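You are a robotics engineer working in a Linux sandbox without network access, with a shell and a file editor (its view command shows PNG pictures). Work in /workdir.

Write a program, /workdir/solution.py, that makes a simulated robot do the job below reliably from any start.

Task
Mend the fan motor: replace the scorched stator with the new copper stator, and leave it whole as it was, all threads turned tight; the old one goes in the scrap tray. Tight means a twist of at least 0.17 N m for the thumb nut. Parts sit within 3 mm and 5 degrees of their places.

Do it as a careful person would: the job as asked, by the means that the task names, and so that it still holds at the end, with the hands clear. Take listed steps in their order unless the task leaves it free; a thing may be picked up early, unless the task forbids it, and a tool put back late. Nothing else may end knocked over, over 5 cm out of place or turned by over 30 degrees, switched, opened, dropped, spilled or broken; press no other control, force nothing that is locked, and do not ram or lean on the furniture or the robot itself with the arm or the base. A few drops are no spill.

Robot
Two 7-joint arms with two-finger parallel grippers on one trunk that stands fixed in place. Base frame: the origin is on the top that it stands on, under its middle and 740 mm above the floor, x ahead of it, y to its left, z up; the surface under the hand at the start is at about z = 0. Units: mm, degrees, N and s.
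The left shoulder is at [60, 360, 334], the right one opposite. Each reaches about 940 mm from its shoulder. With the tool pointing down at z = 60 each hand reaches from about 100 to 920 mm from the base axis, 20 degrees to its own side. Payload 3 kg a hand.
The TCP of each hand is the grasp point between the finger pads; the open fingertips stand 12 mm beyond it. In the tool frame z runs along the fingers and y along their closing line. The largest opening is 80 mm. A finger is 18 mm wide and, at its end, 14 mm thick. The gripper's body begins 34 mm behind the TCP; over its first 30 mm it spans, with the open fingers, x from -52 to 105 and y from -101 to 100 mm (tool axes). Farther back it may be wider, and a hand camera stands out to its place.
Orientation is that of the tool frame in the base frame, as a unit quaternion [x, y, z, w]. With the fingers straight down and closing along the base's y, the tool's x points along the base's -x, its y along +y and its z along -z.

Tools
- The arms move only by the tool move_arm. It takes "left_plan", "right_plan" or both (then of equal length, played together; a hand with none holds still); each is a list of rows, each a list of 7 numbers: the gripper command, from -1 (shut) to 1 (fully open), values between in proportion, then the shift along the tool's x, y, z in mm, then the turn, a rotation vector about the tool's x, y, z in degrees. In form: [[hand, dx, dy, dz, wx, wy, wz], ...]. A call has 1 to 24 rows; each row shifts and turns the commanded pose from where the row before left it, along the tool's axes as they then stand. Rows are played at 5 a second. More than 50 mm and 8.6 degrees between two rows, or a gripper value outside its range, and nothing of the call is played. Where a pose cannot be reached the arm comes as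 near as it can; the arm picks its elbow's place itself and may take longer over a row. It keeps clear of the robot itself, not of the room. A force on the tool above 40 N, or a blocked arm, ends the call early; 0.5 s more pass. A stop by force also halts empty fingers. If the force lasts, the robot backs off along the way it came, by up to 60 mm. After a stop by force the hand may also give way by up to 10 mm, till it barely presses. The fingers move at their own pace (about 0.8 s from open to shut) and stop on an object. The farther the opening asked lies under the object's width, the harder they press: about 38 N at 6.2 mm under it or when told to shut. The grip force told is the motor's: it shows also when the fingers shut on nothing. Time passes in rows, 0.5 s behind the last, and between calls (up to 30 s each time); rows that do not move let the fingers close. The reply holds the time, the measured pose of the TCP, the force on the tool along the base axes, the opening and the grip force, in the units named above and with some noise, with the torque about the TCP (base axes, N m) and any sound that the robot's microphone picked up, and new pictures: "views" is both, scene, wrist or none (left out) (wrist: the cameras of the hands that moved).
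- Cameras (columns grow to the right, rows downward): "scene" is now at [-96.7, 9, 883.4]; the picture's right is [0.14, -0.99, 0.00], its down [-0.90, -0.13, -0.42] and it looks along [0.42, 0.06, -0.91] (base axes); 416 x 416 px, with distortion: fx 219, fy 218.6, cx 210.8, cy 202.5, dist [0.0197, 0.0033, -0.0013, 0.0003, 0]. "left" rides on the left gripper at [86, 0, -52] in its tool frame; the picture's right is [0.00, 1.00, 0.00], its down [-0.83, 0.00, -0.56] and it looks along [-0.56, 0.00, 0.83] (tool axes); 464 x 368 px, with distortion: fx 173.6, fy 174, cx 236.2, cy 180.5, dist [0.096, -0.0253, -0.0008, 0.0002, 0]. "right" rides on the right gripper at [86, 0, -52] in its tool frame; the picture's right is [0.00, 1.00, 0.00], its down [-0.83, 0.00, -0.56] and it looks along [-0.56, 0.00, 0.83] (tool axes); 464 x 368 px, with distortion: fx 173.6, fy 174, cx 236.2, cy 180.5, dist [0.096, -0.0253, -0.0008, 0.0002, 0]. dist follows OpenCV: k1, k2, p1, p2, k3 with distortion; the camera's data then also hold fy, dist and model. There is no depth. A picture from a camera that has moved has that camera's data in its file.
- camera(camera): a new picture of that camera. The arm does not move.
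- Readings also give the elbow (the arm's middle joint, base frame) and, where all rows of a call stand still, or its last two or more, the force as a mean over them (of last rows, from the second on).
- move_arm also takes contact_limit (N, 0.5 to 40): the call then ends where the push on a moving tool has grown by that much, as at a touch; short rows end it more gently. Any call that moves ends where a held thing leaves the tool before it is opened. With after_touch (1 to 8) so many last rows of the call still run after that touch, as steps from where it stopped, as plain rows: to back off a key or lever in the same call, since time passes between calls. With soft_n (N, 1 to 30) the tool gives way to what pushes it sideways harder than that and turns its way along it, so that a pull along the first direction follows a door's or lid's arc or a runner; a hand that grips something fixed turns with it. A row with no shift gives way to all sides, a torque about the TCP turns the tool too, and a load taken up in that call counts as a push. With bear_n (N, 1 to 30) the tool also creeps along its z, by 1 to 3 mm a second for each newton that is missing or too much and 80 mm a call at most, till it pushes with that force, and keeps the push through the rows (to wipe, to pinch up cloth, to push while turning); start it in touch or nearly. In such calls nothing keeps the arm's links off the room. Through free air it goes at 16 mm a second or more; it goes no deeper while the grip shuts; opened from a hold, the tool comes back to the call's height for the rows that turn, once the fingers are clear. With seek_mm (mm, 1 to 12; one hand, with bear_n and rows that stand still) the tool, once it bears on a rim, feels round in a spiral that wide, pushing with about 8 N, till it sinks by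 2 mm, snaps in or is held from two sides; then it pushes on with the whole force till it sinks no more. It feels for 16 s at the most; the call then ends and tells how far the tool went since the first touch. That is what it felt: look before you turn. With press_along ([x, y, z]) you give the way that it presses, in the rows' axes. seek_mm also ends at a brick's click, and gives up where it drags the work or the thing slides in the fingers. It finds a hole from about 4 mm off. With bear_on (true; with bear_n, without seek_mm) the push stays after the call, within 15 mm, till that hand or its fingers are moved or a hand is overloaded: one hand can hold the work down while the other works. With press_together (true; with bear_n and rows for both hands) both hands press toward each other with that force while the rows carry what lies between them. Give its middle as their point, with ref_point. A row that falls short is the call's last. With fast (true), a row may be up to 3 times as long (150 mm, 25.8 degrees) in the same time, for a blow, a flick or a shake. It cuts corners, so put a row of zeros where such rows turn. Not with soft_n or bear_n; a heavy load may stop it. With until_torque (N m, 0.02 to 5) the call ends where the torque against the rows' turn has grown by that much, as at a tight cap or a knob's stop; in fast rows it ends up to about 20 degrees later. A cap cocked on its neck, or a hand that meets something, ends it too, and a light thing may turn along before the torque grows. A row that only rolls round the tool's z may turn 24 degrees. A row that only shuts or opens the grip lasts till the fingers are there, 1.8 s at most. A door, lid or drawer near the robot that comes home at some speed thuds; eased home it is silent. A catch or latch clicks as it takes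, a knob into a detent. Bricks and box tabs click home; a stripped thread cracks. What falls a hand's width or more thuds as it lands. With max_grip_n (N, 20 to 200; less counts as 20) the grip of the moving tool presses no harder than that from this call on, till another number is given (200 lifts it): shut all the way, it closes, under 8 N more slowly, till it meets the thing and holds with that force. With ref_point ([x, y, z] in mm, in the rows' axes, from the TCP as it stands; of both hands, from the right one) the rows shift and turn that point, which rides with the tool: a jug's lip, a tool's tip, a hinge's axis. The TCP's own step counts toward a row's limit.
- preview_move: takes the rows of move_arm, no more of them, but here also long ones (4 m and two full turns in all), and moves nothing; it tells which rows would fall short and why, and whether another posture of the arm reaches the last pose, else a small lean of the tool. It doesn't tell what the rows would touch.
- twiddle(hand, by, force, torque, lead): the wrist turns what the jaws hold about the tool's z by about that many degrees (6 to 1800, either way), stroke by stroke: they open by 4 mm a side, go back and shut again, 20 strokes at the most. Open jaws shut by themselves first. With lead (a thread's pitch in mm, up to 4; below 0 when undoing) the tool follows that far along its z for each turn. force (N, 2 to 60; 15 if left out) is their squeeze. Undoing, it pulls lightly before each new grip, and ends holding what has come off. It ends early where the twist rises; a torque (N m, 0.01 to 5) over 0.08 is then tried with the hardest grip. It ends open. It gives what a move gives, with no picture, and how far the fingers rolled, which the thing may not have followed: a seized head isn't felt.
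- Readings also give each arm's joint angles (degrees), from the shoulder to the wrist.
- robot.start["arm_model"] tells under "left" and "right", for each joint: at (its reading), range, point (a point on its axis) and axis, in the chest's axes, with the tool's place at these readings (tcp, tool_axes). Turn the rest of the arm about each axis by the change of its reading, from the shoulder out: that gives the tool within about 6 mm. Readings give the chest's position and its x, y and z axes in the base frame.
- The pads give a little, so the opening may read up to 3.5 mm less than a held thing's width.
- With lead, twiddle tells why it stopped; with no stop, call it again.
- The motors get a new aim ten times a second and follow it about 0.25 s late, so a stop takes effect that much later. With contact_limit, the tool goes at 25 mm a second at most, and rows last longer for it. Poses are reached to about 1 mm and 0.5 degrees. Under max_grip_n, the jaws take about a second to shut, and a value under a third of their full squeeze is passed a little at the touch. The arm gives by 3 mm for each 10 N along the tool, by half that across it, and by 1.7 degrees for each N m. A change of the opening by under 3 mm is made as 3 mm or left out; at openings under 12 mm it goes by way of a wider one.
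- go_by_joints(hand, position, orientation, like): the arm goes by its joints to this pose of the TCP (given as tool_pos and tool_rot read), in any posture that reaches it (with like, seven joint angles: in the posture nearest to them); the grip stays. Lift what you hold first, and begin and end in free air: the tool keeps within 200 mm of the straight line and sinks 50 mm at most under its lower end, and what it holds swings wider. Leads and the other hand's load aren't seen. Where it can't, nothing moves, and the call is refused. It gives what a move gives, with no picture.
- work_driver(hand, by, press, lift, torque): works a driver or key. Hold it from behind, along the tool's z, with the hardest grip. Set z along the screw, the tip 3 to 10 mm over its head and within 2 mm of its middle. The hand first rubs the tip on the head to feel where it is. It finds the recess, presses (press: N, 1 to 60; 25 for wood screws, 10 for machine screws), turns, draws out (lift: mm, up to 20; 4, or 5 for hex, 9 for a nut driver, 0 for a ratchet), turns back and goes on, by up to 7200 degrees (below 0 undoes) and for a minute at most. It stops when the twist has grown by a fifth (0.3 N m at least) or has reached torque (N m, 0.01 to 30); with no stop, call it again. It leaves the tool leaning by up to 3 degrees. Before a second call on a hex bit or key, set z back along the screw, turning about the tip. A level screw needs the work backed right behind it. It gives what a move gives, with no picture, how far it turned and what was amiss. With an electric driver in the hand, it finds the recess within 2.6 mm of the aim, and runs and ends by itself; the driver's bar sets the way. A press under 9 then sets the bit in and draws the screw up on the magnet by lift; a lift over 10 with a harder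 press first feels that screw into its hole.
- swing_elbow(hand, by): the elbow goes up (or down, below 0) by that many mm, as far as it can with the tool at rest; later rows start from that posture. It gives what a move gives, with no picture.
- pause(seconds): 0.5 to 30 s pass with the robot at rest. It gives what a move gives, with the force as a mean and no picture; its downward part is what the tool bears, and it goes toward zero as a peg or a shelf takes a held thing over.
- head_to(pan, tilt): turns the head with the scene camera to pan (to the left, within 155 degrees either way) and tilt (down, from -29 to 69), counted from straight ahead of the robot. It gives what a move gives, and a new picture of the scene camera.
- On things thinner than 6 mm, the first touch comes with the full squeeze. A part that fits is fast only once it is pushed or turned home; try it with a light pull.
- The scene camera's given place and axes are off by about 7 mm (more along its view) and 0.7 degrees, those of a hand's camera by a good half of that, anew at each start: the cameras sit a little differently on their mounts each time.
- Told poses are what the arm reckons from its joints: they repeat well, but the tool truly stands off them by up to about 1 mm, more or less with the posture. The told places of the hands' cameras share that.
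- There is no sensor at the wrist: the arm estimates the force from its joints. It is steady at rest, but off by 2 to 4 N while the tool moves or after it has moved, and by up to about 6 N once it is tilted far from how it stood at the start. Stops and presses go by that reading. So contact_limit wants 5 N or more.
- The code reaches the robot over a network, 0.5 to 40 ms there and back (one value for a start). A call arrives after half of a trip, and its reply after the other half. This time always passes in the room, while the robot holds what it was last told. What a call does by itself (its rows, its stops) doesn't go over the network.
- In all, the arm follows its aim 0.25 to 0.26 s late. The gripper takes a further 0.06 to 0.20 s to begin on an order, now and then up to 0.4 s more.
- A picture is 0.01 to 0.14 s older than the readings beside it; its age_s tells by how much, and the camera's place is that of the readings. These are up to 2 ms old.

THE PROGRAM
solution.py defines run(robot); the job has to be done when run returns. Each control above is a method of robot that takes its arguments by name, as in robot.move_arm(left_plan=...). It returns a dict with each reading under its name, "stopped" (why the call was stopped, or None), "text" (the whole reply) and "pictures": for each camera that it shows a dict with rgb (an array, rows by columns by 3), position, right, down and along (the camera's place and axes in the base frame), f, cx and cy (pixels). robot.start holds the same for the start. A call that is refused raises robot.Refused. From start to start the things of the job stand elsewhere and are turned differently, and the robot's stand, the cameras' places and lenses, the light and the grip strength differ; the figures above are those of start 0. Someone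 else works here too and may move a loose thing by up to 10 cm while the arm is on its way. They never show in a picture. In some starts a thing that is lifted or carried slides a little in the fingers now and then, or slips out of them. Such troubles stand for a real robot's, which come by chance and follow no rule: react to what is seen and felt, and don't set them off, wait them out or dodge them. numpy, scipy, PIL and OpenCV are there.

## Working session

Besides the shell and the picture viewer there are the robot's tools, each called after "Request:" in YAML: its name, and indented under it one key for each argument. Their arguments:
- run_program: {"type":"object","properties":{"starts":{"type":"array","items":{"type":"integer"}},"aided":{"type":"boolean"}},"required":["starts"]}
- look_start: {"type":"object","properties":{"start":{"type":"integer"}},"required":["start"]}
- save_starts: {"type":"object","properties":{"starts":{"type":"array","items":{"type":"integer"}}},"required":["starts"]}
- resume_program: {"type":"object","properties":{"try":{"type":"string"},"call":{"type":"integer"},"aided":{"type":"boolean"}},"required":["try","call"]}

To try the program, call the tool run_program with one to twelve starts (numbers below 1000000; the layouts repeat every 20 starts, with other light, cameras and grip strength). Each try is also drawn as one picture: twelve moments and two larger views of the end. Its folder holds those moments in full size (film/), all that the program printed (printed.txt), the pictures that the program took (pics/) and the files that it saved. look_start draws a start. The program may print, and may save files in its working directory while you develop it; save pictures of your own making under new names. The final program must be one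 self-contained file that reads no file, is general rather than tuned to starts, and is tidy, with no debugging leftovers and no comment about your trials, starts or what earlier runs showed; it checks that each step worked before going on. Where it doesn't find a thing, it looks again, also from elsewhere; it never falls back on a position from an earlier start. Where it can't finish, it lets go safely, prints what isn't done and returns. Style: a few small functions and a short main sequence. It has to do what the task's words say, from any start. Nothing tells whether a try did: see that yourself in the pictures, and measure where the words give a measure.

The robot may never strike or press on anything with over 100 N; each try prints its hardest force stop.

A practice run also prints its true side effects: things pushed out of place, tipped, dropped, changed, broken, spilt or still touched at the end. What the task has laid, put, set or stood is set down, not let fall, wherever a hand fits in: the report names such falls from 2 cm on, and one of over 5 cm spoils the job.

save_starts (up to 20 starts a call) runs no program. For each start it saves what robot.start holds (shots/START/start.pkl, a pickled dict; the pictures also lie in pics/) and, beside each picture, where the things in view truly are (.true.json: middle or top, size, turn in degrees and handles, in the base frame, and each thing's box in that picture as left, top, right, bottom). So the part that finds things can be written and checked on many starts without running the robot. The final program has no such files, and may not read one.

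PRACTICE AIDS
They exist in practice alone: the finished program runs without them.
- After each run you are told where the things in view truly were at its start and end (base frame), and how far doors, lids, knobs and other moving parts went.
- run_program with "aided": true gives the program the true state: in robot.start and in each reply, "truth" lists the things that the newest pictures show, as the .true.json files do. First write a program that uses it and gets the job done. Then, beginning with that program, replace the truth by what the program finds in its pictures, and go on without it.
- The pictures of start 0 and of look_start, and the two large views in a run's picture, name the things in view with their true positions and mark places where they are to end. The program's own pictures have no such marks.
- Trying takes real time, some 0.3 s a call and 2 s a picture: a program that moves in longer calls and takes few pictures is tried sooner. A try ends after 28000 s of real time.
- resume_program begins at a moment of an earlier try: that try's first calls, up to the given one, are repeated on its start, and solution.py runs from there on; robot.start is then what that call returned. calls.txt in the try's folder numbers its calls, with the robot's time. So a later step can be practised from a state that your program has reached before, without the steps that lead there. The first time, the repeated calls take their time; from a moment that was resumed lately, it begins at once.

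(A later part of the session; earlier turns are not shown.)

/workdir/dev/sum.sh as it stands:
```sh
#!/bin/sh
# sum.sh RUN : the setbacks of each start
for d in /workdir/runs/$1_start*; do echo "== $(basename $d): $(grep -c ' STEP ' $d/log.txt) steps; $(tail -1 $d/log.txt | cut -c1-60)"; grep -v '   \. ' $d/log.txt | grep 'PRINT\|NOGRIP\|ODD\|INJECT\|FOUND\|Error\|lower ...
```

```bash
cd /workdir && cat src/d_bench.py
```

```text
# ------------------------------------------------------------------ the bench: what is where, and the ways round it

MIDDLE = np.array([270.0, 0.0])
MAST = (disc(116, 0, 55), Prism(152, 60, 8, 0, 110), Prism(112, 52, 15, 0, 460, -46))  # it turns with the head
SHOULDERS = (disc(200, 0, 460, 60, 360), disc(200, 0, 460, 60, -360))
BOUNDS = (Prism(70, 1400, 1, 0, 460, 685), Prism(800, 40, 1, 0, 460, 330, 680))  # the hands keep this side of the walls
TALL = 450.0  # a hand cannot pass over what is taller, and is parked when it is higher
CRUISE = 150.0  # at this height an empty hand passes over all the parts
ALOFT = 190.0  # and at this one also over a tall part that has got caught on the motor
HEAD_POSES = ((0, 65), (35, 62), (-35, 62), (15, 52), (-15, 52))
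SEEN = 0.33  # the least agreement of edges at which a thing counts as seen
FAINT = 0.2  # the same, right where it was expected
SURE = {"grey": 0.3, "copper": 0.35, "black": 0.4, "brass": 0.5}  # the least likeness for a part that was lost


class Bench:
    def __init__(self, robot):
        self.robot, self.hands = robot, [Hand(robot, "right"), Hand(robot, "left")]
        self.leaflet, self.tray = Thing("leaflet", LEAFLET), Thing("scrap tray", TRAY)
        self.motor, self.block = Thing("motor", BASE), Thing("rotor block", BLOCK)
        self.new = Thing("new stator", STATOR)
        self.old = Thing("scorched stator", SCORCHED, self.motor, frame(z=27))
        self.rotor = Thing("rotor", ROTOR, self.motor, frame(z=18))
        self.collar = Thing("collar", COLLAR, self.rotor, frame(z=59))
        self.bracket = Thing("bracket", BRACKET, self.motor, frame(z=58.3))
        self.nuts = [Thing("thumb nut", NUT, self.motor, frame(x, 0, NUT_SEAT)) for x in STUDS]
        self.parts = [self.new, self.old, self.rotor, self.collar, self.bracket, *self.nuts]
        self.things = [self.leaflet, self.tray, self.motor, self.block, *self.parts]
        self.clutter, self.pan, self.pushed, self.home = np.zeros((0, 3)), 0, {}, None

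    @property
    def hand(self):
        """The hand that does the work at the motor."""
        return self.hands[0]

    def other(self, hand):
        return self.hands[hand is self.hand]

    def hand_for(self, place, margin=0):
        return self.hands[int(self.hand.ease(place) < min(margin, self.hands[1].ease(place)))]

    def seats(self, part):
        """The hosts, and the places on them, into which a part fits."""
        return {ROTOR.shape: [(self.motor, frame(z=18)), (self.block, frame(z=2))],
                COLLAR.shape: [(self.rotor, frame(z=z)) for z in range(59, 102, 3)],
                STATOR.shape: [(self.motor, frame(z=27))], BRACKET.shape: [(self.motor, frame(z=58.5))],
                NUT.shape: [(self.motor, frame(x, 0, z)) for x in STUDS for z in np.linspace(NUT_SEAT, NUT_FREE, 4)],
                }.get(part.kind.shape, [])

    def standing(self, but=None):
        return [thing for thing in self.things if not (thing.host or thing.lost or thing is but)]

    def clouds(self, but=None):
        """Points all over the things and the robot's own body, each lot with how well its place is known."""
        return [(self.clutter, 1.0), (apply(frame(yaw=self.pan), skin(MAST)), 8.0), (skin(SHOULDERS + BOUNDS), 8.0),
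                *((thing.skin(), 1.5 if thing is self.motor else 1.0) for thing in self.standing(but))]

    def heights(self, margin=0, but=None):
        """How high all that reaches over the table's cells, widened by a margin."""
        reliefs = [cv2.dilate(relief(points), kernel(margin / trust)) for points, trust in self.clouds(but)]
        return np.max(reliefs, axis=0)

    def view(self, hand, thing):
        """A hand's picture in which all that may stand before a thing is masked."""
        view = hand.view()
        for other in self.standing(thing) + hand.riders:
            if other is not thing and norm(other.pose[:2, 3] - view.eye[:2]) < norm(thing.pose[:2, 3] - view.eye[:2]):
                view.hide_thing(other)
            elif other is not thing and other in hand.riders:
                view.hide_thing(other)
        return view


def least_height(heights, points, stance):
    """How high a hand must be over the place of a stance, and whether something too tall is in its way there."""
    placed = apply(frame(*stance), points)
    below = heights[cells(placed)]
    return stance[2] + 11 + (below * (below < TALL) - placed[:, 2]).max(), below.max() >= TALL


def clearances(bench, stances, opening, but):
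    """How much room a hand has to all sides at each of the stances, and on its last way there."""
    points = np.vstack([np.c_[points, np.full(len(points), trust)] for points, trust in bench.clouds(but)])
    points = points[norm(points[:, :3] - np.mean(stances, axis=0)[:3], axis=1) < 330]
    room = []
    for stance in stances:
        shape = [prism._replace(z1=prism.z1 + 25) for prism in fingers(opening) + body(stance)]
        local = apply(inv(frame(*stance)), points[:, :3])
        near = (local[:, 2] > -45) & (norm(local[:, :2], axis=1) < np.minimum(100 + 8 * np.abs(local[:, 2] + 10), 150))
        room.append(np.min(gaps(shape, local[near]) * points[near, 3], initial=36))
    return np.maximum(room, 0)


def choose(bench, hand, poses, opening, but, costs=0):
    """Of the hand's poses that would do, the index and stance of the one with most room and least turning."""
    stances = np.array([as_stance(pose, hand.easy_yaw(pose[:3, 3])) for pose in poses])
    rolls = np.array([abs(stance[3] - hand.easy_yaw(stance)) for stance in stances])
    room = clearances(bench, stances, opening, but)
    merit = -120 / (room + 1) - costs - 0.02 * np.abs(stances[:, 3] - hand.aim[3]) - 0.1 * np.maximum(rolls - 90, 0)
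    merit[(room < 2.5) | (rolls > ROLL)] = -np.inf
    merit += 0.3 * np.minimum(hand.ease(stances) - 15, 0) - 60 * hand.doubt(stances) - 2 * hand.strain(stances)
    for _ in range(min(np.isfinite(merit).sum(), 60)):
        best = np.argmax(merit)
        if hand.reaches(stances[best]):
            return best, stances[best]
        merit -= 30 * kinship(stances, stances[best])
        merit[best] = -np.inf
    raise OutOfReach(f"the {hand.side} hand has no room at {stances[0, :2].round()}")


def ready(hand):
    return np.r_[MIDDLE, 400.0, hand.easy_yaw(MIDDLE), 0, 0]


def routes(start, goal, slant):
    """Straight and bent ways between two stances, in short steps, that turn the hand evenly, late or early."""
    middle, round_about = (start + goal)[:3] / 2, [90 * frame(yaw=slant + yaw)[:3, 0] for yaw in range(0, 360, 45)]
    places = [middle + (bend, 0, 0) for bend in (0, 70, 140)]
    if norm((goal - start)[:2]) > 50:
        places += [end[:3] + offset for end in (start, goal) for offset in round_about]
    for place in places:
        for share in (0.5, 0, 1) if np.abs(goal - start)[3:].max() > 20 else (0.5,):
            corner = np.r_[place, start[3:] + share * (goal - start)[3:]]
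            legs = [np.linspace(a, b, 2 + int(max(norm((b - a)[:2]) / 14, np.abs(b - a)[3:].max() / 7)))
                    for a, b in ((start, corner), (corner, goal))]
            yield np.vstack([legs[0], legs[1][1:]])


def glide(bench, hand, goal):
    """Goes to a stance, keeping as low as the things on the way allow."""
    heights, points = np.maximum(bench.heights(12), 10), hand.skin(hand.jaws or hand.opening, [hand.aim, goal])
    floor, options = max(min(hand.aim[2], goal[2]), 0 if hand.riders else CRUISE), []
    for way in routes(hand.aim, goal, as_stance(bench.motor.pose)[3]):
        least, blocked = np.array([least_height(heights, points, stance) for stance in way]).T
        way[:, 2] = maximum_filter1d(np.maximum(least, floor), 3)
        cramped = hand.ease(way).min() < min(hand.ease(way[[0, -1]]).min(), 0) - 5
        effort = len(way) + (way[:, 2] - floor).sum() / 20 + hand.strain(way).sum()
        options.append((effort + 100 * cramped + 200 * blocked.sum(), way))
    way = min(options, key=lambda option: option[0])[1]
    if way[0, 2] > hand.aim[2] + 2:
        hand.go(way[0], step=20.0)
    hand.go(*way[1:], goal, step=25.0)


def unwind(bench, hand):
    """Brings an arm back into its plain posture, high over the things and well away from the robot's body."""
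    place = next(place for place in np.linspace(hand.aim[:2], MIDDLE, 9) if hand.elbow_room(place) > 55)
    above = hand.within_reach(np.r_[place, max(hand.aim[2], 220.0), hand.aim[3], 0, 0])
    with suppress(OutOfReach):
        glide(bench, hand, above)
    with suppress(OutOfReach):
        hand.swing(above)


def travel(bench, hand, goal):
    if hand.twist > 42 or hand.doubt(goal) > 0.9:
        unwind(bench, hand)
    glide(bench, hand, goal)
    if hand.twist > (55 if hand.riders else 25) and not leans(goal) and hand.doubt(goal) < 0.5:
        unwind(bench, hand)
        glide(bench, hand, goal)


def stand_back(hand):
    """Swings a raised hand up and out to its own side, with the shoulder's narrow side towards the work."""
    place = np.array([468.0, 469.0 * hand.sign, 744.0])
    hand.swing(np.r_[place, hand.easy_yaw(place), 0, 0], shoulder=75.0)


def park(bench, hand):
    if hand.aim[2] < TALL:
        travel(bench, hand, ready(hand))
        stand_back(hand)


def free_spots(bench, radius, hands, spare):
    """Places on the table that the hands reach and that have room all round, both with some to spare; best first."""
    low, high = (distances(bench.heights() > top) for top in (1, 45))
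    ease = np.min([hand.ease(TABLE) for hand in hands], axis=0) - 1.5 * spare
    merit = (3 * np.minimum(low - radius - spare, 40) + 1.5 * np.minimum(high, 120)
             + np.minimum(6 * ease, np.minimum(ease / 2 + 20, 70))
             - 0.25 * norm(TABLE[..., :2] - bench.motor.pose[:2, 3], axis=-1))
    merit[(np.abs(TABLE[..., :2] - (295, 0)) > (205, 380)).any(-1)] = -np.inf
    for _ in range(6):
        place = TABLE[np.unravel_index(merit.argmax(), merit.shape)]
        yield frame(*place)
        merit[norm(TABLE - place, axis=-1) < 90] = -np.inf


# ------------------------------------------------------------------ finding things

def head_view(bench, pan, tilt):
    bench.pan = pan
    return View(bench.robot.head_to(pan=pan, tilt=tilt)["pictures"]["scene"])


def face_away(bench):
    """Turns the head so that the plate at the mast's foot points away from the motor."""
    head_view(bench, -45 if bench.motor.pose[1, 3] > 0 else 45, 62)


def pick_out(view, thing, near, others=()):
    """Looks for a thing anywhere in a picture; tells whether it was seen."""
    for other in others:
        view.hide_thing(other, 0)
    pose = detect(view, thing, near)
    if pose is not None:
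        thing.local = pose
    return pose is not None


def survey(bench):
    """Finds the things on the table with the head's camera, and notes what else stands there."""
    for hand in bench.hands:
        hand.go(np.r_[hand.aim[:2], max(hand.aim[2], 400.0), hand.aim[3:]])
        stand_back(hand)
    for hand in bench.hands:
        if hand.joints[0] < 40:  # the shoulder has not turned; coming from the middle, it does
            hand.swing(ready(hand))
            stand_back(hand)
    missing = bench.standing()
    for pan, tilt in HEAD_POSES:
        view = head_view(bench, pan, tilt)
        for thing in bench.standing():
            if thing in missing and pick_out(view, thing, MIDDLE):
                missing.remove(thing)
            if thing not in missing:
                view.hide_thing(thing)
        if not missing:
            clutter = cv2.morphologyEx(view.from_above(view.colours[..., 1] > 0.35, 20.0), cv2.MORPH_OPEN, kernel(4))
            bench.clutter = np.vstack([TABLE[clutter > 0] + (0, 0, z) for z in (10, 25, 40)])
            bench.hands.sort(key=lambda hand: -min(hand.ease(t.pose[:3, 3]) for t in (bench.motor, bench.block)))
            return face_away(bench)
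    raise Setback("I do not see the " + " or the ".join(thing.name for thing in missing))


def spot(view, thing, slack=STANDING):
    """Looks for a thing where it was and then round there; tells whether it was seen."""
    found = []
    for reach, spread in ((6, 2), (40, 1600 / thing.radius)):
        guess = search(view, thing, thing.grounded(thing.pose), reach, min(spread, thing.kind.period / 2))
        pose, fit = refine([view], thing, guess, slack)
        moved = norm((pose - thing.pose)[:2, 3])
        if fit > (FAINT if moved < 3 else SEEN):
            found.append((fit - 0.1 * (moved > 10), pose if fit > SEEN else thing.local))
        if fit > 0.5 and moved < 4:
            break
    if found:
        thing.local = max(found, key=lambda entry: entry[0])[1]
    return bool(found)


def overlooks(bench, hand, place, wishes):
    """Those stances above a place (a roll from the easy yaw, and a shift in the hand's frame) that have room."""
    stances = [as_stance(frame(*place, hand.easy_yaw(place) + roll) @ frame(*shift), hand.easy_yaw(place))
               for roll, *shift in wishes]
    room = clearances(bench, stances, hand.opening, None)
    return [stance for stance, margin in zip(stances, room) if margin >= 20 and hand.ease(stance) > -20]


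def vantages(bench, hand, place, count):
    """Stances from which a hand's camera sees a place: one from right above, the others from all round."""
    wishes, chosen = list(product(range(-120, 121, 30), (-20, 50), (-60, 0, 60), (0,))), []
    height = ALOFT if bench.rotor.lost or bench.bracket.lost else np.clip(place[2] + 85, CRUISE, ALOFT)
    stances = overlooks(bench, hand, np.r_[place[:2], height], wishes)
    eyes = np.array([(frame(*stance) @ frame(-86))[:2, 3] - place[:2] for stance in stances])
    for _ in range(min(count, len(stances))):
        apart = np.min([norm(eyes - eyes[k], axis=1) for k in chosen], axis=0) if chosen else 0
        chosen.append(np.argmax(apart - 0.7 * norm(eyes, axis=1) - 200 * hand.doubt(np.array(stances))))
    return sorted((stances[k] for k in set(chosen)), key=lambda stance: stance[3])


def tour(bench, hand, stances):
    """Brings a hand to one stance after the other, or as near as it gets."""
    for stance in stances:
        with suppress(OutOfReach):
            travel(bench, hand, stance)
        yield stance


def calibrate(bench, hand):
    """Learns how a hand's camera truly sits, from pictures of one thing taken from several sides."""
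    wishes = ((-120, 0, 0, 50), (-60, 0, -50, 70), (0, 60, 0, 45), (60, 0, 50, 70), (120, 0, 0, 50))
    rounds = {thing: overlooks(bench, hand, np.r_[thing.middle[:2], max(thing.skin()[:, 2].max(), 90.0)], wishes)
              for thing in (bench.motor, bench.block, bench.tray)}
    thing, views, sightings = max(rounds, key=lambda thing: min(len(rounds[thing]), 4)), [], []
    for _ in tour(bench, hand, rounds[thing]):
        view = bench.view(hand, thing)
        if spot(view, thing, LOOSE):
            views.append(view)
            sightings.append(view.sighting(thing, thing.pose, 1.2))
            thing.local = thing.grounded(frame(*as_stance(thing.pose)[:4]))
    if len(views) < 3:
        raise Setback(f"the {hand.side} hand's camera does not show the {thing.name} well")
    for _ in range(2):
        start = thing.grounded(thing.pose)
        thing.local, step = solve(sightings, start, frame(*start[:3, 3]), STANDING, MOUNT)
        hand.mount = hand.mount @ nudge(step)
        for view in views:
            view.mount = hand.mount
        sightings = [view.sighting(thing, refine([view], thing, thing.pose, LOOSE)[0], 1.2) for view in views]
    hand.calibrated = True


def hunt(bench, hand, thing):
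    """Looks for a big thing that is not where it was: from above with the hand, then with the head."""
    near, others = thing.pose[:2, 3], bench.standing(thing)
    for _ in tour(bench, hand, vantages(bench, hand, np.r_[near, 90.0], 3)):
        if pick_out(hand.view(), thing, near, others + hand.riders):
            return
    park(bench, hand)
    found = any(pick_out(head_view(bench, *pose), thing, near, others) for pose in HEAD_POSES)
    face_away(bench)
    hand.swing(ready(hand))
    if not found:
        raise Setback(f"I do not find the {thing.name}")


def look_at(bench, hand, thing):
    """Looks at a thing from where the hand is; tells whether it is still about where it was taken to be."""
    before = thing.pose
    if not spot(bench.view(hand, thing), thing):
        hand.barred.append(hand.aim)
        hand.feel(raised(hand.aim, 20), step=5.0)
        if thing in bench.parts:
            thing.lose()
            raise Setback(f"the {thing.name} is not where it was")
        hunt(bench, hand, thing)
        return False
    change = as_step(inv(before) @ thing.pose)
    return norm(change[:3]) < 6 and norm(change[3:]) < 5


def inspect(bench, hand, thing, height=0.0):
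    for _ in tour(bench, hand, vantages(bench, hand, np.r_[thing.middle[:2], height], 1)):
        look_at(bench, hand, thing)


def employ(bench, hand):
    """Gets the other hand out of the way; a hand that is new to the work first has a close look at its things."""
    park(bench, bench.other(hand))
    if hand.aim[2] > TALL:
        hand.swing(ready(hand))
    if not hand.calibrated:
        calibrate(bench, hand)
        for thing in (bench.motor, bench.block, bench.new, bench.tray):
            if thing in bench.standing() and bench.hand_for(thing.middle) is hand:
                inspect(bench, hand, thing, thing.skin()[:, 2].max() - 30)
    return hand


def look_round(bench, place, sought):
    """Pictures of a place from several sides, with all that is known accounted for."""
    hand, views = employ(bench, bench.hand_for(place, 60)), []
    hand.grip(80.0)
    for _ in tour(bench, hand, vantages(bench, hand, place, 4)):
        views.append(hand.view())
        views[-1].account_for(bench.standing(), bench.clutter, sought)
    return views


def sightings_at(bench, part, place):
    """Looks for a lost part about a place, then closely where it may be; yields how sure it is of a host and pose."""
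    views, near = look_round(bench, place, part), place[:2]
    for spread in (70, 25) if len(views) > 1 else ():
        if norm(near - place[:2]) > 30:
            views += look_round(bench, part.middle, part)
        heights = cv2.erode(bench.heights(), np.ones((2, 2)))
        host, local, fit = locate(views, part, heights, near, spread, bench.seats(part))
        part.local = host.pose @ local if host else local
        near, surety = part.middle[:2], fit - (0.3 if host else SURE[part.kind.colour])
        yield surety, host, local
        if surety < -0.08:
            return


def find(bench, part):
    """Looks for a lost part about its last place, then all over the table; failing that, takes the best guess."""
    last, sightings = part.middle, [(-0.1, None, None)]
    places = sorted(product((110, 280, 450), range(-340, 341, 170), (20,)), key=lambda place: norm(last - place))
    likely = [bench.rotor.middle] * (part is bench.collar) + [last, bench.motor.middle + (0, 0, 50)]
    for place in np.array(likely + places):
        sightings += sightings_at(bench, part, place)
        if sightings[-1][0] > 0:
            _, host, local = sightings[-1]
            break
    else:
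        _, host, local = max(sightings, key=lambda sighting: sighting[0])
    if local is None:
        part.local = frame(*last)
        raise Setback(f"I do not find the {part.name}")
    part.lost = False
    part.rest_on(host, local)
```

```bash
cd /workdir && sed -n 1,300p src/e_job.py
```

```text
# ------------------------------------------------------------------ taking and putting

HELD = (0.15, 0.15, 5, 0.1, 4, 0.1)  # how far a held part may slide in the fingers
SLIDES = np.mgrid[:1, :1, -14:15.0].reshape(3, -1).T  # the shifts at which a held part is looked for
SLIPS = np.mgrid[-6:7:1.5, :1, -30:8:1.2].reshape(3, -1).T  # the same, if it has all but slipped out
HEAVIEST = 12.0  # N; more than any one part weighs, and less than the motor
TRIES = 8


def turns(period):
    return [frame(yaw=yaw) for yaw in range(0, 360, period or 15)]


def hover(bench, hand, stance, opening, least):
    """The stance above the given one at which the hand and its load are clear of all that stands below."""
    clear = least_height(bench.heights(12), hand.skin(opening, stance), stance)[0]
    return raised(stance, max(least, clear - stance[2]))


def approach(bench, hand, part, grips, opening, but):
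    """Brings the open fingers round a part in one of the grips, following it if it has been moved."""
    for _ in range(TRIES):
        index, stance = choose(bench, hand, [part.pose @ grip for grip in grips], opening, but)
        hand.grip(opening)
        travel(bench, hand, hover(bench, hand, stance, opening, 50))
        if not look_at(bench, hand, part.root):
            continue
        stance = as_stance(part.pose @ grips[index], stance[3])
        hand.go(raised(stance, 35))
        blocked = hand.feel(stance, step=4.0)
        if look_at(bench, hand, part.root) and not blocked:
            hand.go(as_stance(part.pose @ grips[index], stance[3]))
            return
        hand.feel(raised(hand.aim, 30), step=5.0)
    raise Setback(f"I cannot get at the {part.name}")


def seen_in_hand(view, hand, part, swings=(0,), slides=SLIDES):
    """A part's pose between the fingers, in the hand's frame, as a picture shows it, and how well that fits."""
    poses = [hand.pose @ frame(pitch=swing) @ inv(hand.pose) @ part.pose for swing in swings]
    pose, fit = refine([view], part, best_of(view, part, poses, slides @ hand.pose[:3, :3].T), HELD, hand.pose)
    return inv(hand.pose) @ pose, fit


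def shut_on(hand, part, grip, leeway=3.5):
    """Shuts the fingers, and makes sure that they have met the part."""
    opening = hand.jaws
    hand.grip(0, max_grip_n=200)
    if abs(hand.opening - grip.width) > leeway:
        hand.grip(opening)
        part.lose()
        raise Setback(f"the fingers did not close on the {part.name}")
    hand.hold = grip if abs(hand.opening - grip.width) <= 3.5 else grip._replace(width=hand.opening)


def take_hold(hand, part):
    """Notes that the shut fingers hold a part, which they have squared up, and how it looks there."""
    local = inv(hand.hold.pose)
    local[::2, 3] = (inv(hand.pose) @ part.pose)[::2, 3]
    part.rest_on(hand, local)
    hand.seen = seen_in_hand(hand.view(), hand, part)[0]


def check_hold(hand, part):
    """Takes account of it if a part has slid or swung out of its usual grip."""
    if hand.hold is not part.kind.grip:
        return
    view, points = hand.view(), skin(part.kind.shape)
    near, far = seen_in_hand(view, hand, part), seen_in_hand(view, hand, part, range(-24, 25, 4), SLIPS)
    seen, fit = far if far[1] > near[1] + 0.15 else near
    blur = 2.6 if part.kind.colour == "brass" else 1.2
    if (fit > max(SEEN, view.fit(part, hand.pose @ hand.seen) + 0.1)
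            and np.abs(apply(seen, points) - apply(hand.seen, points)).max() > blur):
        part.local, hand.seen = seen @ inv(hand.seen) @ part.local, seen


def usual_grips(bench, part):
    period = 180 if part.host is bench.motor and part.kind.period else part.kind.period
    return [turn @ part.kind.grip.pose for turn in turns(period)], min(part.kind.grip.width + 22.0, 80.0)


def take(bench, hand, part):
    try:
        approach(bench, employ(bench, hand), part, *usual_grips(bench, part), part.root)
    except OutOfReach:
        if not part.host:  # some other grip may get it to a better place
            turn_up(bench, part)
        raise
    shut_on(hand, part, part.kind.grip)
    take_hold(hand, part)
    lift_out(bench, hand)


def lift_out(bench, hand):
    """Lifts what a hand holds clear, unless it sticks so fast that the motor comes up with it."""
    start = hand.aim
    hand.go(raised(start, 10), step=8.0)
    if hand.load > HEAVIEST and not leans(start):
        hand.go(start, step=4.0)
        hand.abandon("sticks fast")
    hand.go(hover(bench, hand, hand.aim, hand.opening, 0), step=8.0)
    check_hold(hand, hand.riders[0])


def line_up(bench, hand, part, host, seats):
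    """Holds a part right above one of its seats on a host; returns that seat and the hand's stance there."""
    def stance_at(seat):
        return (host.pose if host else np.eye(4)) @ seat @ inv(part.local)

    for _ in range(TRIES):
        index, stance = choose(bench, hand, [stance_at(seat) for seat in seats], hand.opening + 12, host)
        lookout = as_stance(frame(*stance) @ frame(35 * bool(host)), stance[3])
        if clearances(bench, [raised(lookout, 40)], hand.opening, host)[0] < 8:
            lookout = stance
        lookout[2] = max(hover(bench, hand, place, hand.opening, 15)[2] for place in (lookout, stance))
        travel(bench, hand, lookout)
        if not host or look_at(bench, hand, host):
            check_hold(hand, part)
            stance = as_stance(stance_at(seats[index]), stance[3])
            hand.go(np.r_[stance[:2], hand.aim[2], stance[3:]], hover(bench, hand, stance, hand.opening, 15), step=12.0)
            return seats[index], stance
    raise Setback(f"I cannot bring the {part.name} to its place")


def lower(hand, stance, seek):
    """Lowers a held part till it stands, feeling for its hole if it stops short; tells whether it is down."""
    hand.feel(raised(stance, -5))
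    if seek and hand.stance[2] > stance[2] + 1.8:
        hand.play([np.zeros(6)] * 4, hand.aim, bear_n=10, seek_mm=4)
        hand.feel(np.r_[hand.aim[:2], stance[2] - 5, hand.aim[3:]])
    return hand.stance[2] < stance[2] + (1.8 if seek else 14) and norm((hand.stance - stance)[:2]) < 8


def put(bench, hand, part, host, seats):
    for _ in range(2):
        seat, stance = line_up(bench, hand, part, host, seats)
        if lower(hand, stance, host in (bench.motor, bench.block)):
            break
        lift_out(bench, hand)
    else:
        raise Setback(f"the {part.name} does not go into its place")
    part.rest_on(host, seat)
    hand.grip(min(hand.hold.width + 12.0, 80.0))
    hand.go(hover(bench, hand, hand.aim, hand.opening, 45), step=15.0)
    if hand.hold is part.kind.grip:
        look_at(bench, hand, part.root)
    else:
        part.lose()


def best_rest(part, local, width):
    """The most upright pose in which a hand that holds a part like this can put it on the table, if any."""
    for tilt in sorted(range(-180, 181, 3), key=abs):
        pitch = wrap(tilt - np.degrees(np.arctan2(local[0, 2], local[2, 2])))
        if abs(pitch) < LEAN and np.abs(np.subtract(part.kind.tilts, abs(tilt))).min() <= part.kind.sway:
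            rest = frame(pitch=pitch) @ local
            rest = part.grounded(frame(*-apply(rest, middle_of(part.kind.shape))) @ rest)
            gap = ground_gap(rest @ inv(local), width)
            if gap >= -0.15 * part.kind.sway:
                return frame(z=max(-gap, 0)) @ rest
    return None


def set_aside(bench, hand, part, hands):
    rest = best_rest(part, part.local, hand.hold.width)
    if rest is None:
        raise Setback(f"I cannot put the {part.name} down as I hold it")
    for place in free_spots(bench, part.radius, hands, 40 * (hand.hold is not part.kind.grip)):
        with suppress(OutOfReach):
            put(bench, hand, part, None, [place @ turn @ rest for turn in turns(0)])
        if part.host is not hand:
            return
    raise Setback(f"I find no place for the {part.name}")


def fetch(bench, hand, part):
    """Gets a part into a hand, by way of the other hand and the table if it lies out of reach."""
    other = bench.other(hand)
    if astray(bench, part):
        if bench.bracket.host is bench.motor and norm((part.middle - bench.motor.middle)[:2]) < 200:
            budge(bench, lambda places: np.minimum(norm(places[:, :2, 3] - part.middle[:2], axis=1), 260)
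                  + 3 * np.minimum(spare_room(bench, places), 10))
        part.lose()
        raise Setback(f"I cannot get at the {part.name}")
    if part.host is not hand:
        if hand.ease(part.middle) < min(0, other.ease(part.middle)):
            take(bench, other, part)
            set_aside(bench, other, part, bench.hands)
        take(bench, hand, part)


def set_down(bench, hand):
    """Leaves a hand empty and open."""
    for part in list(hand.riders):
        if hand.hold is ROTOR.grip and not bench.block.riders:
            put(bench, hand, part, bench.block, [frame(z=2) @ turn for turn in turns(0)])
        else:
            set_aside(bench, hand, part, [hand])
    hand.grip(hand.jaws or min(hand.opening + 12.0, 80.0))


def drag(bench, hand, thing, place, yaws):
    """Takes hold of a big thing, from one of several sides, and draws it over the table to another place."""
    grip, opening = thing.kind.grip, min(thing.kind.grip.width + 16.0, 80.0)
    grips = np.array([frame(yaw=yaw) @ grip.pose for yaw in yaws])
    room = np.min([clearances(bench, [as_stance(pose) for pose in frame(*back) @ place @ grips], opening, thing)
                   for back in np.outer((0, 0.3, 0.6), (thing.pose - place)[:3, 3])], axis=0)
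    approach(bench, employ(bench, hand), thing, grips[room >= min(room.max() - 5, 20)], opening, thing)
    shut_on(hand, thing, grip)
    held = inv(hand.pose) @ thing.pose
    goal = as_stance(place @ inv(held), hand.aim[3])
    try:
        hand.go(raised(hand.aim, 6), raised(goal, 6), goal, step=4.0)
    finally:
        thing.local = thing.grounded(frame(*as_stance(hand.pose @ held)[:4]))
    hand.grip(opening)
    hand.go(raised(hand.aim, 45), step=15.0)
    look_at(bench, hand, thing)


def spare_room(bench, places):
    """How much more room than it needs the hand has at the studs, with the motor at each of the places."""
    studs = apply(places, np.outer(STUDS, (1, 0, 0)))
    tall = distances(bench.heights(but=bench.motor) > 130)
    return np.minimum(tall[cells(studs)] - 110, bench.hand.ease(studs) - 10).min(-1)


def budge(bench, merit):
    """Draws the motor, by its bracket, along a free way to a place of much merit that is not crowded or far off."""
    motor, heights = bench.motor, bench.heights(5, bench.motor)
    bench.home = motor.pose if bench.home is None else bench.home
    start, places = rigid(motor.pose[:3, 3], bench.home[:3, :3]), [motor.pose]
    for way in turns(6):
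        places += takewhile(lambda place: heights[cells(apply(place, skin(BASE.shape, 8.0)))].max() < 1,
                            (frame(*length * way[:3, 0]) @ start for length in range(20, 260, 10)))
    spots = np.array(places)[:, :3, 3]
    best = np.argmax(merit(np.array(places)) + np.minimum(distances(heights > 1)[cells(spots)], 130)
                     - 0.2 * norm(spots - spots[0], axis=1))
    if best:
        drag(bench, bench.hand, motor, places[best], [yaw for yaw in range(0, 360, 15) if abs(wrap(yaw, 180)) < 65])


def make_room(bench):
    """Draws the motor clear if it stands too near something tall for the hand to work at it."""
    employ(bench, bench.hand)
    if spare_room(bench, bench.motor.pose) < 0:
        budge(bench, lambda places: np.minimum(spare_room(bench, places), 60))


def put_back(bench):
    """Draws the motor back to its place, if it had to be moved."""
    def away():
        change = as_stance(inv(bench.home) @ bench.motor.pose)
        return norm(change[:2]) > 35 or abs(wrap(change[3], 180)) > 22

    if bench.home is not None and away():
        budge(bench, lambda places: -3 * np.maximum(norm((places - bench.home)[:, :2, 3], axis=1), 20))
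        if away():
            raise Setback("the motor is not back in its place")


# ------------------------------------------------------------------ when a part has fallen

SHIFTS = ((0, 0), (0, 5), (0, 8), (-4, 5), (4, 5), (-4, 8), (4, 8), (-7, 8), (7, 8))  # from a pinch to the hand


def odd_grips(part):
    """All grips on a part as it lies: each with the hand's pose, and a cost for how upright it can then be put down."""
    points = apply(inv(part.pose), part.skin())
    for pinch, lean, shift in product(part.kind.pinches, range(0, 360, 5), SHIFTS):
        grip = Grip(pinch.pose @ frame(pitch=lean) @ frame(shift[0], 0, shift[1]), pinch.width)
        poses = [pose for pose in part.pose @ np.array(turns(part.kind.period)) @ grip.pose
                 if tilt_of(pose) < LEAN and abs(pose[2, 1]) < 0.65 and ground_gap(pose, grip.width + 14) > 1]
        hand = PALM + fingers(grip.width + 6) + fingers(grip.width + 14)
        if poses and gaps(hand, apply(inv(grip.pose), points)).min() > 2:
            rest = best_rest(part, inv(grip.pose), grip.width)
            for pose in poses * (rest is not None):
                leaning = max(tilt_of(pose), tilt_of(rest @ grip.pose))
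                yield grip, pose, tilt_of(rest) + 0.2 * leaning + 0.3 * norm(shift) + 30 * abs(pose[2, 1])


def best_grip(bench, hand, part):
    """The cost, grip and stance that suit a part best as it lies, if there is room for any."""
    options, choices = list(odd_grips(part)), []
    for width in {grip.width for grip, _, _ in options}:
        grips, poses, costs = zip(*(option for option in options if option[0].width == width))
        with suppress(Setback):
            index, stance = choose(bench, hand, poses, width + 14, part, np.array(costs))
            choices.append((costs[index], grips[index], stance))
    return min(choices, key=lambda choice: choice[0], default=None)


def slide_round(bench, hand, part, grip, stance):
    """Brings the open fingers round a fallen part, along their own direction."""
    before = as_stance(frame(*stance) @ frame(z=25), stance[3])
    hand.grip(grip.width + 14.0)
    travel(bench, hand, hover(bench, hand, before, hand.opening, 10))
    if hand.feel(before, step=4.0) or hand.feel(stance, step=3.0):
```

```bash
cd /workdir && sed -n 300,600p src/e_job.py
```

```text
    if hand.feel(before, step=4.0) or hand.feel(stance, step=3.0):
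        hand.barred.append(stance)
        hand.feel(as_stance(hand.pose @ frame(z=25), stance[3]), step=4.0)
        part.lose()
        raise Setback(f"something is in the way at the {part.name}")
    hand.go(stance)


def turn_up(bench, part):
    """Picks a part up as it lies and puts it in a free place, upright or nearer to it; tells whether it could."""
    hand, small, pose = employ(bench, bench.hand_for(part.middle)), part.kind in (NUT, COLLAR), part.pose
    choice = best_grip(bench, hand, part)
    if small and not choice:  # to get it out of a corner, any pinch will do
        part.local = frame(*part.middle[:2], part.skin()[:, 2].min())
        choice = best_grip(bench, hand, part)
    if not choice:
        part.local = pose
        return False
    cost, grip, stance = choice
    if cost > 60:  # it will not stand yet, so it is to be put down facing another way
        hand.barred.append(stance)
    slide_round(bench, hand, part, grip, stance)
    shut_on(hand, part, grip, 11 if small else 3.5)
    take_hold(hand, part)
    lift_out(bench, hand)
    if part is bench.rotor and cost < 60 and hand.ease(bench.block.middle) > 0:
        put(bench, hand, part, bench.block, [frame(z=2) @ turn for turn in turns(0)])
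    else:
        set_aside(bench, hand, part, [hand])
    return True


def astray(bench, part):
    """Whether a part lies neither in a seat nor upright on the table with room for the usual grip."""
    if part.host:
        return False
    grips, opening = usual_grips(bench, part)
    return (tilt_of(part.pose) > 5 or part.pose[2, 3] + bench.heights(but=part)[cells(part.middle)] > 6
            or clearances(bench, [as_stance(part.pose @ grip) for grip in grips], opening, part).max() < 6)


def check_pushed(bench, place):
    """Looks whether a fall has pushed the big things near it, and notes where those belong that went far."""
    for thing in (bench.motor, bench.block, bench.tray):
        if norm((thing.middle - place)[:2]) < thing.radius + 100 and not thing.lost:
            before = thing.pose
            inspect(bench, employ(bench, bench.hand_for(thing.middle)), thing, place[2])
            change = as_stance(inv(before) @ thing.pose)
            if thing is not bench.motor and (norm(change[:2]) > 30 or abs(wrap(change[3], 90)) > 18):
                bench.pushed.setdefault(thing, before)


def tidy(bench):
    """Finds what is lost, stands up the fallen parts that a hand gets at, and puts back what they pushed away."""
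    for _ in range(TRIES):
        for thing in bench.things:
            if thing.lost:
                find(bench, thing)
        fallen = sorted((part for part in bench.parts if astray(bench, part)), key=lambda part: -part.middle[2])
        if not any(turn_up(bench, part) for part in fallen):
            break
    for thing in [thing for thing in bench.pushed if not thing.riders]:
        home = bench.pushed.pop(thing)
        home = spun(home, 90 * round(as_stance(inv(home) @ thing.pose)[3] / 90))
        drag(bench, bench.hand_for(thing.middle), thing, home, range(0, 360, 90))


def recover(bench):
    """Frees the hands after a setback, and looks what a fall may have done."""
    for hand in sorted(bench.hands, key=lambda hand: hand.aim[2]):
        set_down(bench, hand)
        park(bench, hand)
    for thing in [thing for thing in bench.things if thing.lost][:1]:
        check_pushed(bench, thing.middle)


def persist(step, bench, *arguments):
    """Tries a step again after a setback, unless there have been too many or the same keeps coming."""
    setbacks = []
    while True:
        try:
            if setbacks:
                recover(bench)
            tidy(bench)
            return step(bench, *arguments)
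        except Setback as setback:
            setbacks.append(str(setback))
            if len(setbacks) == 3 * TRIES or setbacks.count(str(setback)) == TRIES:
                raise
            print(f"Trying again: {setback}.")


# ------------------------------------------------------------------ the steps with the loose parts

def stow(bench, part):
    fetch(bench, bench.hand, part)
    set_aside(bench, bench.hand, part, [bench.hand])


def install(bench, part, host, height, period):
    fetch(bench, bench.hand, part)
    put(bench, bench.hand, part, host, [frame(z=height) @ turn for turn in turns(period)])
    if part is not bench.collar and refine([bench.hand.view()], part, part.pose, SEATED)[1] < FAINT:
        part.lose()
        raise Setback(f"the {part.name} does not sit in its place")


def scrap(bench, part):
    hand = bench.hand_for(bench.tray.middle)
    fetch(bench, hand, part)
    put(bench, hand, part, bench.tray, [frame(z=4) @ turn for turn in turns(0)])


def fit_collar(bench):
    """Slides the collar on to the rotor's shaft, if it has come off."""
    if bench.collar.host is not bench.rotor:
        install(bench, bench.collar, bench.motor, 85.0, 180)
    bench.collar.rest_on(bench.rotor, frame(z=59))


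# ------------------------------------------------------------------ the thumb nuts

PITCH = 1.0
NUT_CLEAR = 34.0
RESISTS = 0.22  # N m; somewhat more than a tight nut has to hold
MOST_TURNING = 360 * ((NUT_FREE - NUT_SEAT) / PITCH + 3)


def stroke_range(bench, hand, nut_pose):
    """The lowest and highest yaw of the longest free roll of a hand on a nut."""
    place = (nut_pose @ NUT.grip.pose)[:3, 3]
    yaws = hand.easy_yaw(place) + np.arange(-ROLL + 5, ROLL - 4, 5)
    free = clearances(bench, [np.r_[place, yaw, 0, 0] for yaw in yaws], NUT_CLEAR, bench.motor) >= 8
    runs = np.flatnonzero(np.diff(np.r_[0, free, 0])).reshape(-1, 2) - (0, 1)
    if not len(runs) or np.ptp(runs, axis=1).max() < 6:
        raise Setback("there is no room to turn the nut")
    low, high = yaws[runs[np.ptp(runs, axis=1).argmax()]]
    spare = max(0, high - low - 235) / 2
    return low + spare, high - spare


def reach_nut(bench, nut, end):
    """Brings the open fingers round a nut on its stud, at one end of their stroke; returns both ends."""
    ends = stroke_range(bench, employ(bench, bench.hand), nut.pose)
    grip = frame(yaw=ends[end] - as_stance(nut.pose)[3]) @ NUT.grip.pose
    approach(bench, bench.hand, nut, [grip], NUT_CLEAR, bench.motor)
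    return ends


def turn_nut(hand, nut, yaw, **options):
    """Turns a gripped nut along its thread, towards a yaw of the hand."""
    before = hand.aim[3]
    hand.go(hand.aim + (0, 0, PITCH * (yaw - before) / 360, yaw - before, 0, 0), **options)
    height = np.clip(nut.local[2, 3] + PITCH * (hand.stance[3] - before) / 360, NUT_SEAT, NUT_FREE)
    nut.local = frame(*nut.local[:2, 3], height)


def stroke(hand, nut, start, end):
    """Grips a nut anew and turns it, though only a little way against resistance; returns how far."""
    aim, last_bit = np.r_[(nut.pose @ NUT.grip.pose)[:3, 3], start, 0, 0], 10 * np.sign(end - start)
    hand.grip(NUT_CLEAR)
    hand.go(aim)
    shut_on(hand, nut, NUT.grip)
    pulled = hand.stance - aim
    turn_nut(hand, nut, end - last_bit, until_torque=RESISTS)
    turn_nut(hand, nut, hand.aim[3] + last_bit)
    # The nut draws the hand to where its stud truly is.
    nut.root.local = frame(*0.35 * (pulled + hand.stance - aim)[:2]) @ nut.root.local
    return abs(hand.stance[3] - start)


def comes_free(hand, nut):
    """Tries a gripped nut with a light pull; tells whether it has come away in the fingers."""
    if not hand.go(raised(hand.aim, 5), step=1.5, contact_limit=TOUCH):
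        nut.rest_on(None, hand.pose @ inv(NUT.grip.pose))
        take_hold(hand, nut)
    return nut.host is hand


def unscrew(bench, nut):
    hand, turned = bench.hand, 0.0
    low, high = reach_nut(bench, nut, 0)
    while turned < MOST_TURNING:
        turned += max(stroke(hand, nut, low, high), 25)
        if nut.local[2, 3] >= NUT_FREE and comes_free(hand, nut):
            return lift_out(bench, hand)
    hand.grip(NUT_CLEAR)
    raise Setback("the thumb nut does not come off")


def take_off(bench, nut):
    if nut.host is bench.motor:
        make_room(bench)
        unscrew(bench, nut)
    stow(bench, nut)


def start_thread(bench, nut):
    taken = [other.local[0, 3] for other in bench.nuts if other.host is bench.motor]
    hand, tip = bench.hand, frame(next(x for x in STUDS if x not in taken), 0, NUT_FREE)
    fetch(bench, hand, nut)
    low, high = stroke_range(bench, hand, bench.motor.pose @ tip)
    stance = line_up(bench, hand, nut, bench.motor, [tip @ frame(yaw=high - as_stance(bench.motor.pose)[3])])[1]
    if lower(hand, stance, False):
        nut.rest_on(bench.motor, tip)
        turn_nut(hand, nut, low, bear_n=4)
        if not comes_free(hand, nut):
            hand.grip(NUT_CLEAR)
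            return hand.go(raised(hand.aim, 30), step=15.0)
    lift_out(bench, hand)
    set_down(bench, hand)
    nut.lose()  # it may be upside down
    raise Setback("the thumb nut does not take on its thread")


def tighten(bench, nut):
    """Turns a nut down till it has resisted hard in several strokes in a row; tells whether it has."""
    hand, turned, signs = bench.hand, 0.0, 0
    low, high = reach_nut(bench, nut, 1)
    while turned < MOST_TURNING and signs < 3:
        went = stroke(hand, nut, high, high - 18 if signs else low)
        turned, loaded = turned + max(went, 25), hand.torque
        hand.grip(NUT_CLEAR)
        signs = signs + 2 if loaded - hand.torque > RESISTS else signs + 1 if went < 15 else 0
    return signs >= 3


def screw_on(bench, nut):
    hand = bench.hand
    make_room(bench)
    if nut.host is not bench.motor:
        start_thread(bench, nut)
    tight = tighten(bench, nut)
    spot(bench.view(hand, bench.motor), bench.motor)
    height = (inv(bench.motor.pose) @ hand.pose @ seen_in_hand(hand.view(), hand, nut)[0])[2, 3]
    hand.go(raised(hand.aim, 40), step=15.0)
    if height > NUT_SEAT + 3:
        unscrew(bench, nut)
        raise Setback("the thumb nut has not run down its thread")
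    if not tight:
        raise Setback("the thumb nut does not get tight")


# ------------------------------------------------------------------ the job

def stand_down(bench, hand):
    """Sets down what a hand still holds, in a free place or else where it is, and parks the hand."""
    with suppress(Setback):
        set_down(bench, hand)
    with suppress(Setback):
        for part in list(hand.riders):
            hand.feel(raised(hand.aim, -part.skin()[:, 2].min()))
            part.lose()
            set_down(bench, hand)
        park(bench, hand)


def run(robot):
    bench = Bench(robot)
    motor, nuts = bench.motor, bench.nuts
    steps = [*(("take a thumb nut off", take_off, nut) for nut in nuts),
             ("take the bracket off", stow, bench.bracket),
             ("stand the rotor in its block", install, bench.rotor, bench.block, 2.0, 0),
             ("scrap the scorched stator", scrap, bench.old),
             ("fit the new stator", install, bench.new, motor, 27.0, 180),
             ("fit the rotor", install, bench.rotor, motor, 18.0, 0),
             ("fit the collar", fit_collar),
             ("fit the bracket", install, bench.bracket, motor, 58.8, 180),
             *(("screw a thumb nut on tight", screw_on, nut) for nut in nuts),
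             ("put the motor back in its place", put_back)]
    try:
        survey(bench)
        while steps:
            persist(steps[0][1], bench, *steps[0][2:])
            del steps[0]
    except Setback as setback:
        print(f"Giving up: {setback}. Not done: {'; '.join(step[0] for step in steps)}.")
    for hand in sorted(bench.hands, key=lambda hand: hand.aim[2]):
        stand_down(bench, hand)
```

```bash
cd /workdir && N=60 dev/sum.sh 058 | awk '/== 058_start311/,/== 058_start313/' | cut -c1-200 | head -50; ls runs/058_start311 | head -30; cat dev/lg.sh
```

```text
== 058_start311: 5 steps; 1977.3 #731 END cpu 708
 395.8 #244 INJECT rotor
 402 #249 ! the rotor slipped out of the fingers.
 480.1 #276 FOUND rotor None [-81 -117 21] tilt 78 fit 0.43 err [-0.3 -0.6 -1.2] yaw 0 tilt 78
 575.7 #294 FOUND collar None [-156 -110 7] tilt 90 fit 0.57 err [-0.7 -1.1 -1.2] yaw 0 tilt 90
 619.3 #302 ODD rotor 8 [223 238 36 99 14 30] o 6.9 rest 0
 629.1 #308 ! the right hand fell short of [312. 326. 132. 60. -60. -0.].
 636.1 #318 ! I find no place for the rotor.
 644.4 #327 ! the right hand was stopped: stopped in row 7 (right hand): the arm was blocked (forearm on something outside); the commanded pose is now
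 724.8 #356 FOUND rotor None [430 296 54] tilt 0 fit 0.50 err [-0.1 -0.6 0.5] yaw 0 tilt 0
 724.8 #357 NOGRIP collar
 776 #366 ODD collar 17.5 [241 282 14 195 -0 -0] o 9.7 rest 0
 822 #391 ! the right hand was stopped: stopped in row 5 (right hand): the force on the tool passed its limit at 40 N (the readings are from after the
 935.6 #425 FOUND collar None [-121 7 8] tilt 90 fit 0.63 err [-1. 0.5 0.4] yaw 0 tilt 90
 980.8 #435 ODD collar 17.5 [355 223 17 107 30 0] o 15.9 rest 66
1076.7 #471 FOUND collar None [218 130 7] tilt 90 fit 0.58 err [-0.4 -0.6 -0.4] yaw 0 tilt 90
1119.9 #479 ODD collar 17.5 [340 -137 16 -2 -15 0] o 15.9 rest 24
1219 #519 FOUND collar None [219 122 4] tilt 0 fit 0.81 err [-0.4 -0.7 -0.7] yaw 0 tilt 180
1312 #562 INJECT scorched stator
1318.4 #567 ! the right hand fell short of [266. 123. 128. 66. -0. -0.].
1369.7 #588 FOUND scorched stator None [-1 -13 53] tilt 26 fit 0.41 err [-0.5 -0.2 -1.3] yaw -6.3 tilt 25
1369.7 #588 NOGRIP scorched stator
1369.7 #588 ! I cannot get at the scorched stator.
1450.4 #607 FOUND scorched stator None [-2 -13 53] tilt 25 fit 0.47 err [-0.4 0. -1.1] yaw -5.9 tilt 25
1450.4 #607 NOGRIP scorched stator
1450.4 #607 ! I cannot get at the scorched stator.
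1531.2 #627 FOUND scorched stator None [-2 -13 53] tilt 24 fit 0.45 err [-0.4 -0. -1.2] yaw -0.4 tilt 25
1531.2 #627 NOGRIP scorched stator
1531.2 #627 ! I cannot get at the scorched stator.
1612.4 #647 FOUND scorched stator None [-2 -13 53] tilt 24 fit 0.47 err [-0.2 0. -1.3] yaw -6 tilt 25
1612.4 #647 NOGRIP scorched stator
1612.4 #647 ! I cannot get at the scorched stator.
1693.2 #667 FOUND scorched stator None [-2 -13 53] tilt 24 fit 0.47 err [-0.1 0. -1.6] yaw -6 tilt 25
1693.2 #667 NOGRIP scorched stator
1693.2 #667 ! I cannot get at the scorched stator.
1775.3 #688 FOUND scorched stator None [-2 -13 53] tilt 24 fit 0.45 err [-0.4 -0. -1.4] yaw -0.5 tilt 25
1775.3 #688 NOGRIP scorched stator
1775.3 #688 ! I cannot get at the scorched stator.
1856.6 #708 FOUND scorched stator None [-2 -13 53] tilt 26 fit 0.47 err [-0.4 -0.1 -1.1] yaw -6.3 tilt 25
1856.6 #708 NOGRIP scorched stator
1856.6 #708 ! I cannot get at the scorched stator.
1938 #728 FOUND scorched stator None [-2 -13 53] tilt 24 fit 0.46 err [-0.4 0. -1.4] yaw -5.6 tilt 25
1938 #728 NOGRIP scorched stator
1938 #728 PRINT Giving up: I cannot get at the scorched stator. 
== 058_start313: 12 steps; 1752.8 #862 END cpu 472
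calls.txt
film
film.png
loc25_0276.pkl
loc25_0294.pkl
loc25_0356.pkl
loc25_0425.pkl
loc25_0471.pkl
loc25_0519.pkl
loc25_0588.pkl
loc25_0607.pkl
loc25_0627.pkl
loc25_0647.pkl
loc25_0667.pkl
loc25_0688.pkl
loc25_0708.pkl
loc25_0728.pkl
loc70_0265.pkl
loc70_0285.pkl
loc70_0356.pkl
loc70_0413.pkl
loc70_0425.pkl
loc70_0459.pkl
loc70_0471.pkl
loc70_0507.pkl
loc70_0519.pkl
loc70_0588.pkl
loc70_0607.pkl
loc70_0627.pkl
loc70_0647.pkl
#!/bin/sh
# lg.sh run_start from to [all]
awk -v a=$2 -v b=$3 '{n=$0; sub(/^ *[0-9.]+ #/,"",n); n=n+0; if (n>=a && n<=b) print}' /workdir/runs/$1/log.txt | { [ -n "$4" ] && cat || grep -v '   \. '; } | sed -e "s/the force on the tool changed by as much as was asked; the commanded.*/TOUCH/" -e "s/; the commanded pose.*//" -e "s/{'contact_limit': 7.0}/cl/" -e "s/{'views': 'wrist'}/pic/" -e "s/{'max_grip_n': 200}/grip/" -e 's/   \. / /' -e 's/  */ /g' -e 's/, / /g' -e 's/ (right hand)//' -e 's/ (left hand)//'| cut -c1-${W:-190}
```

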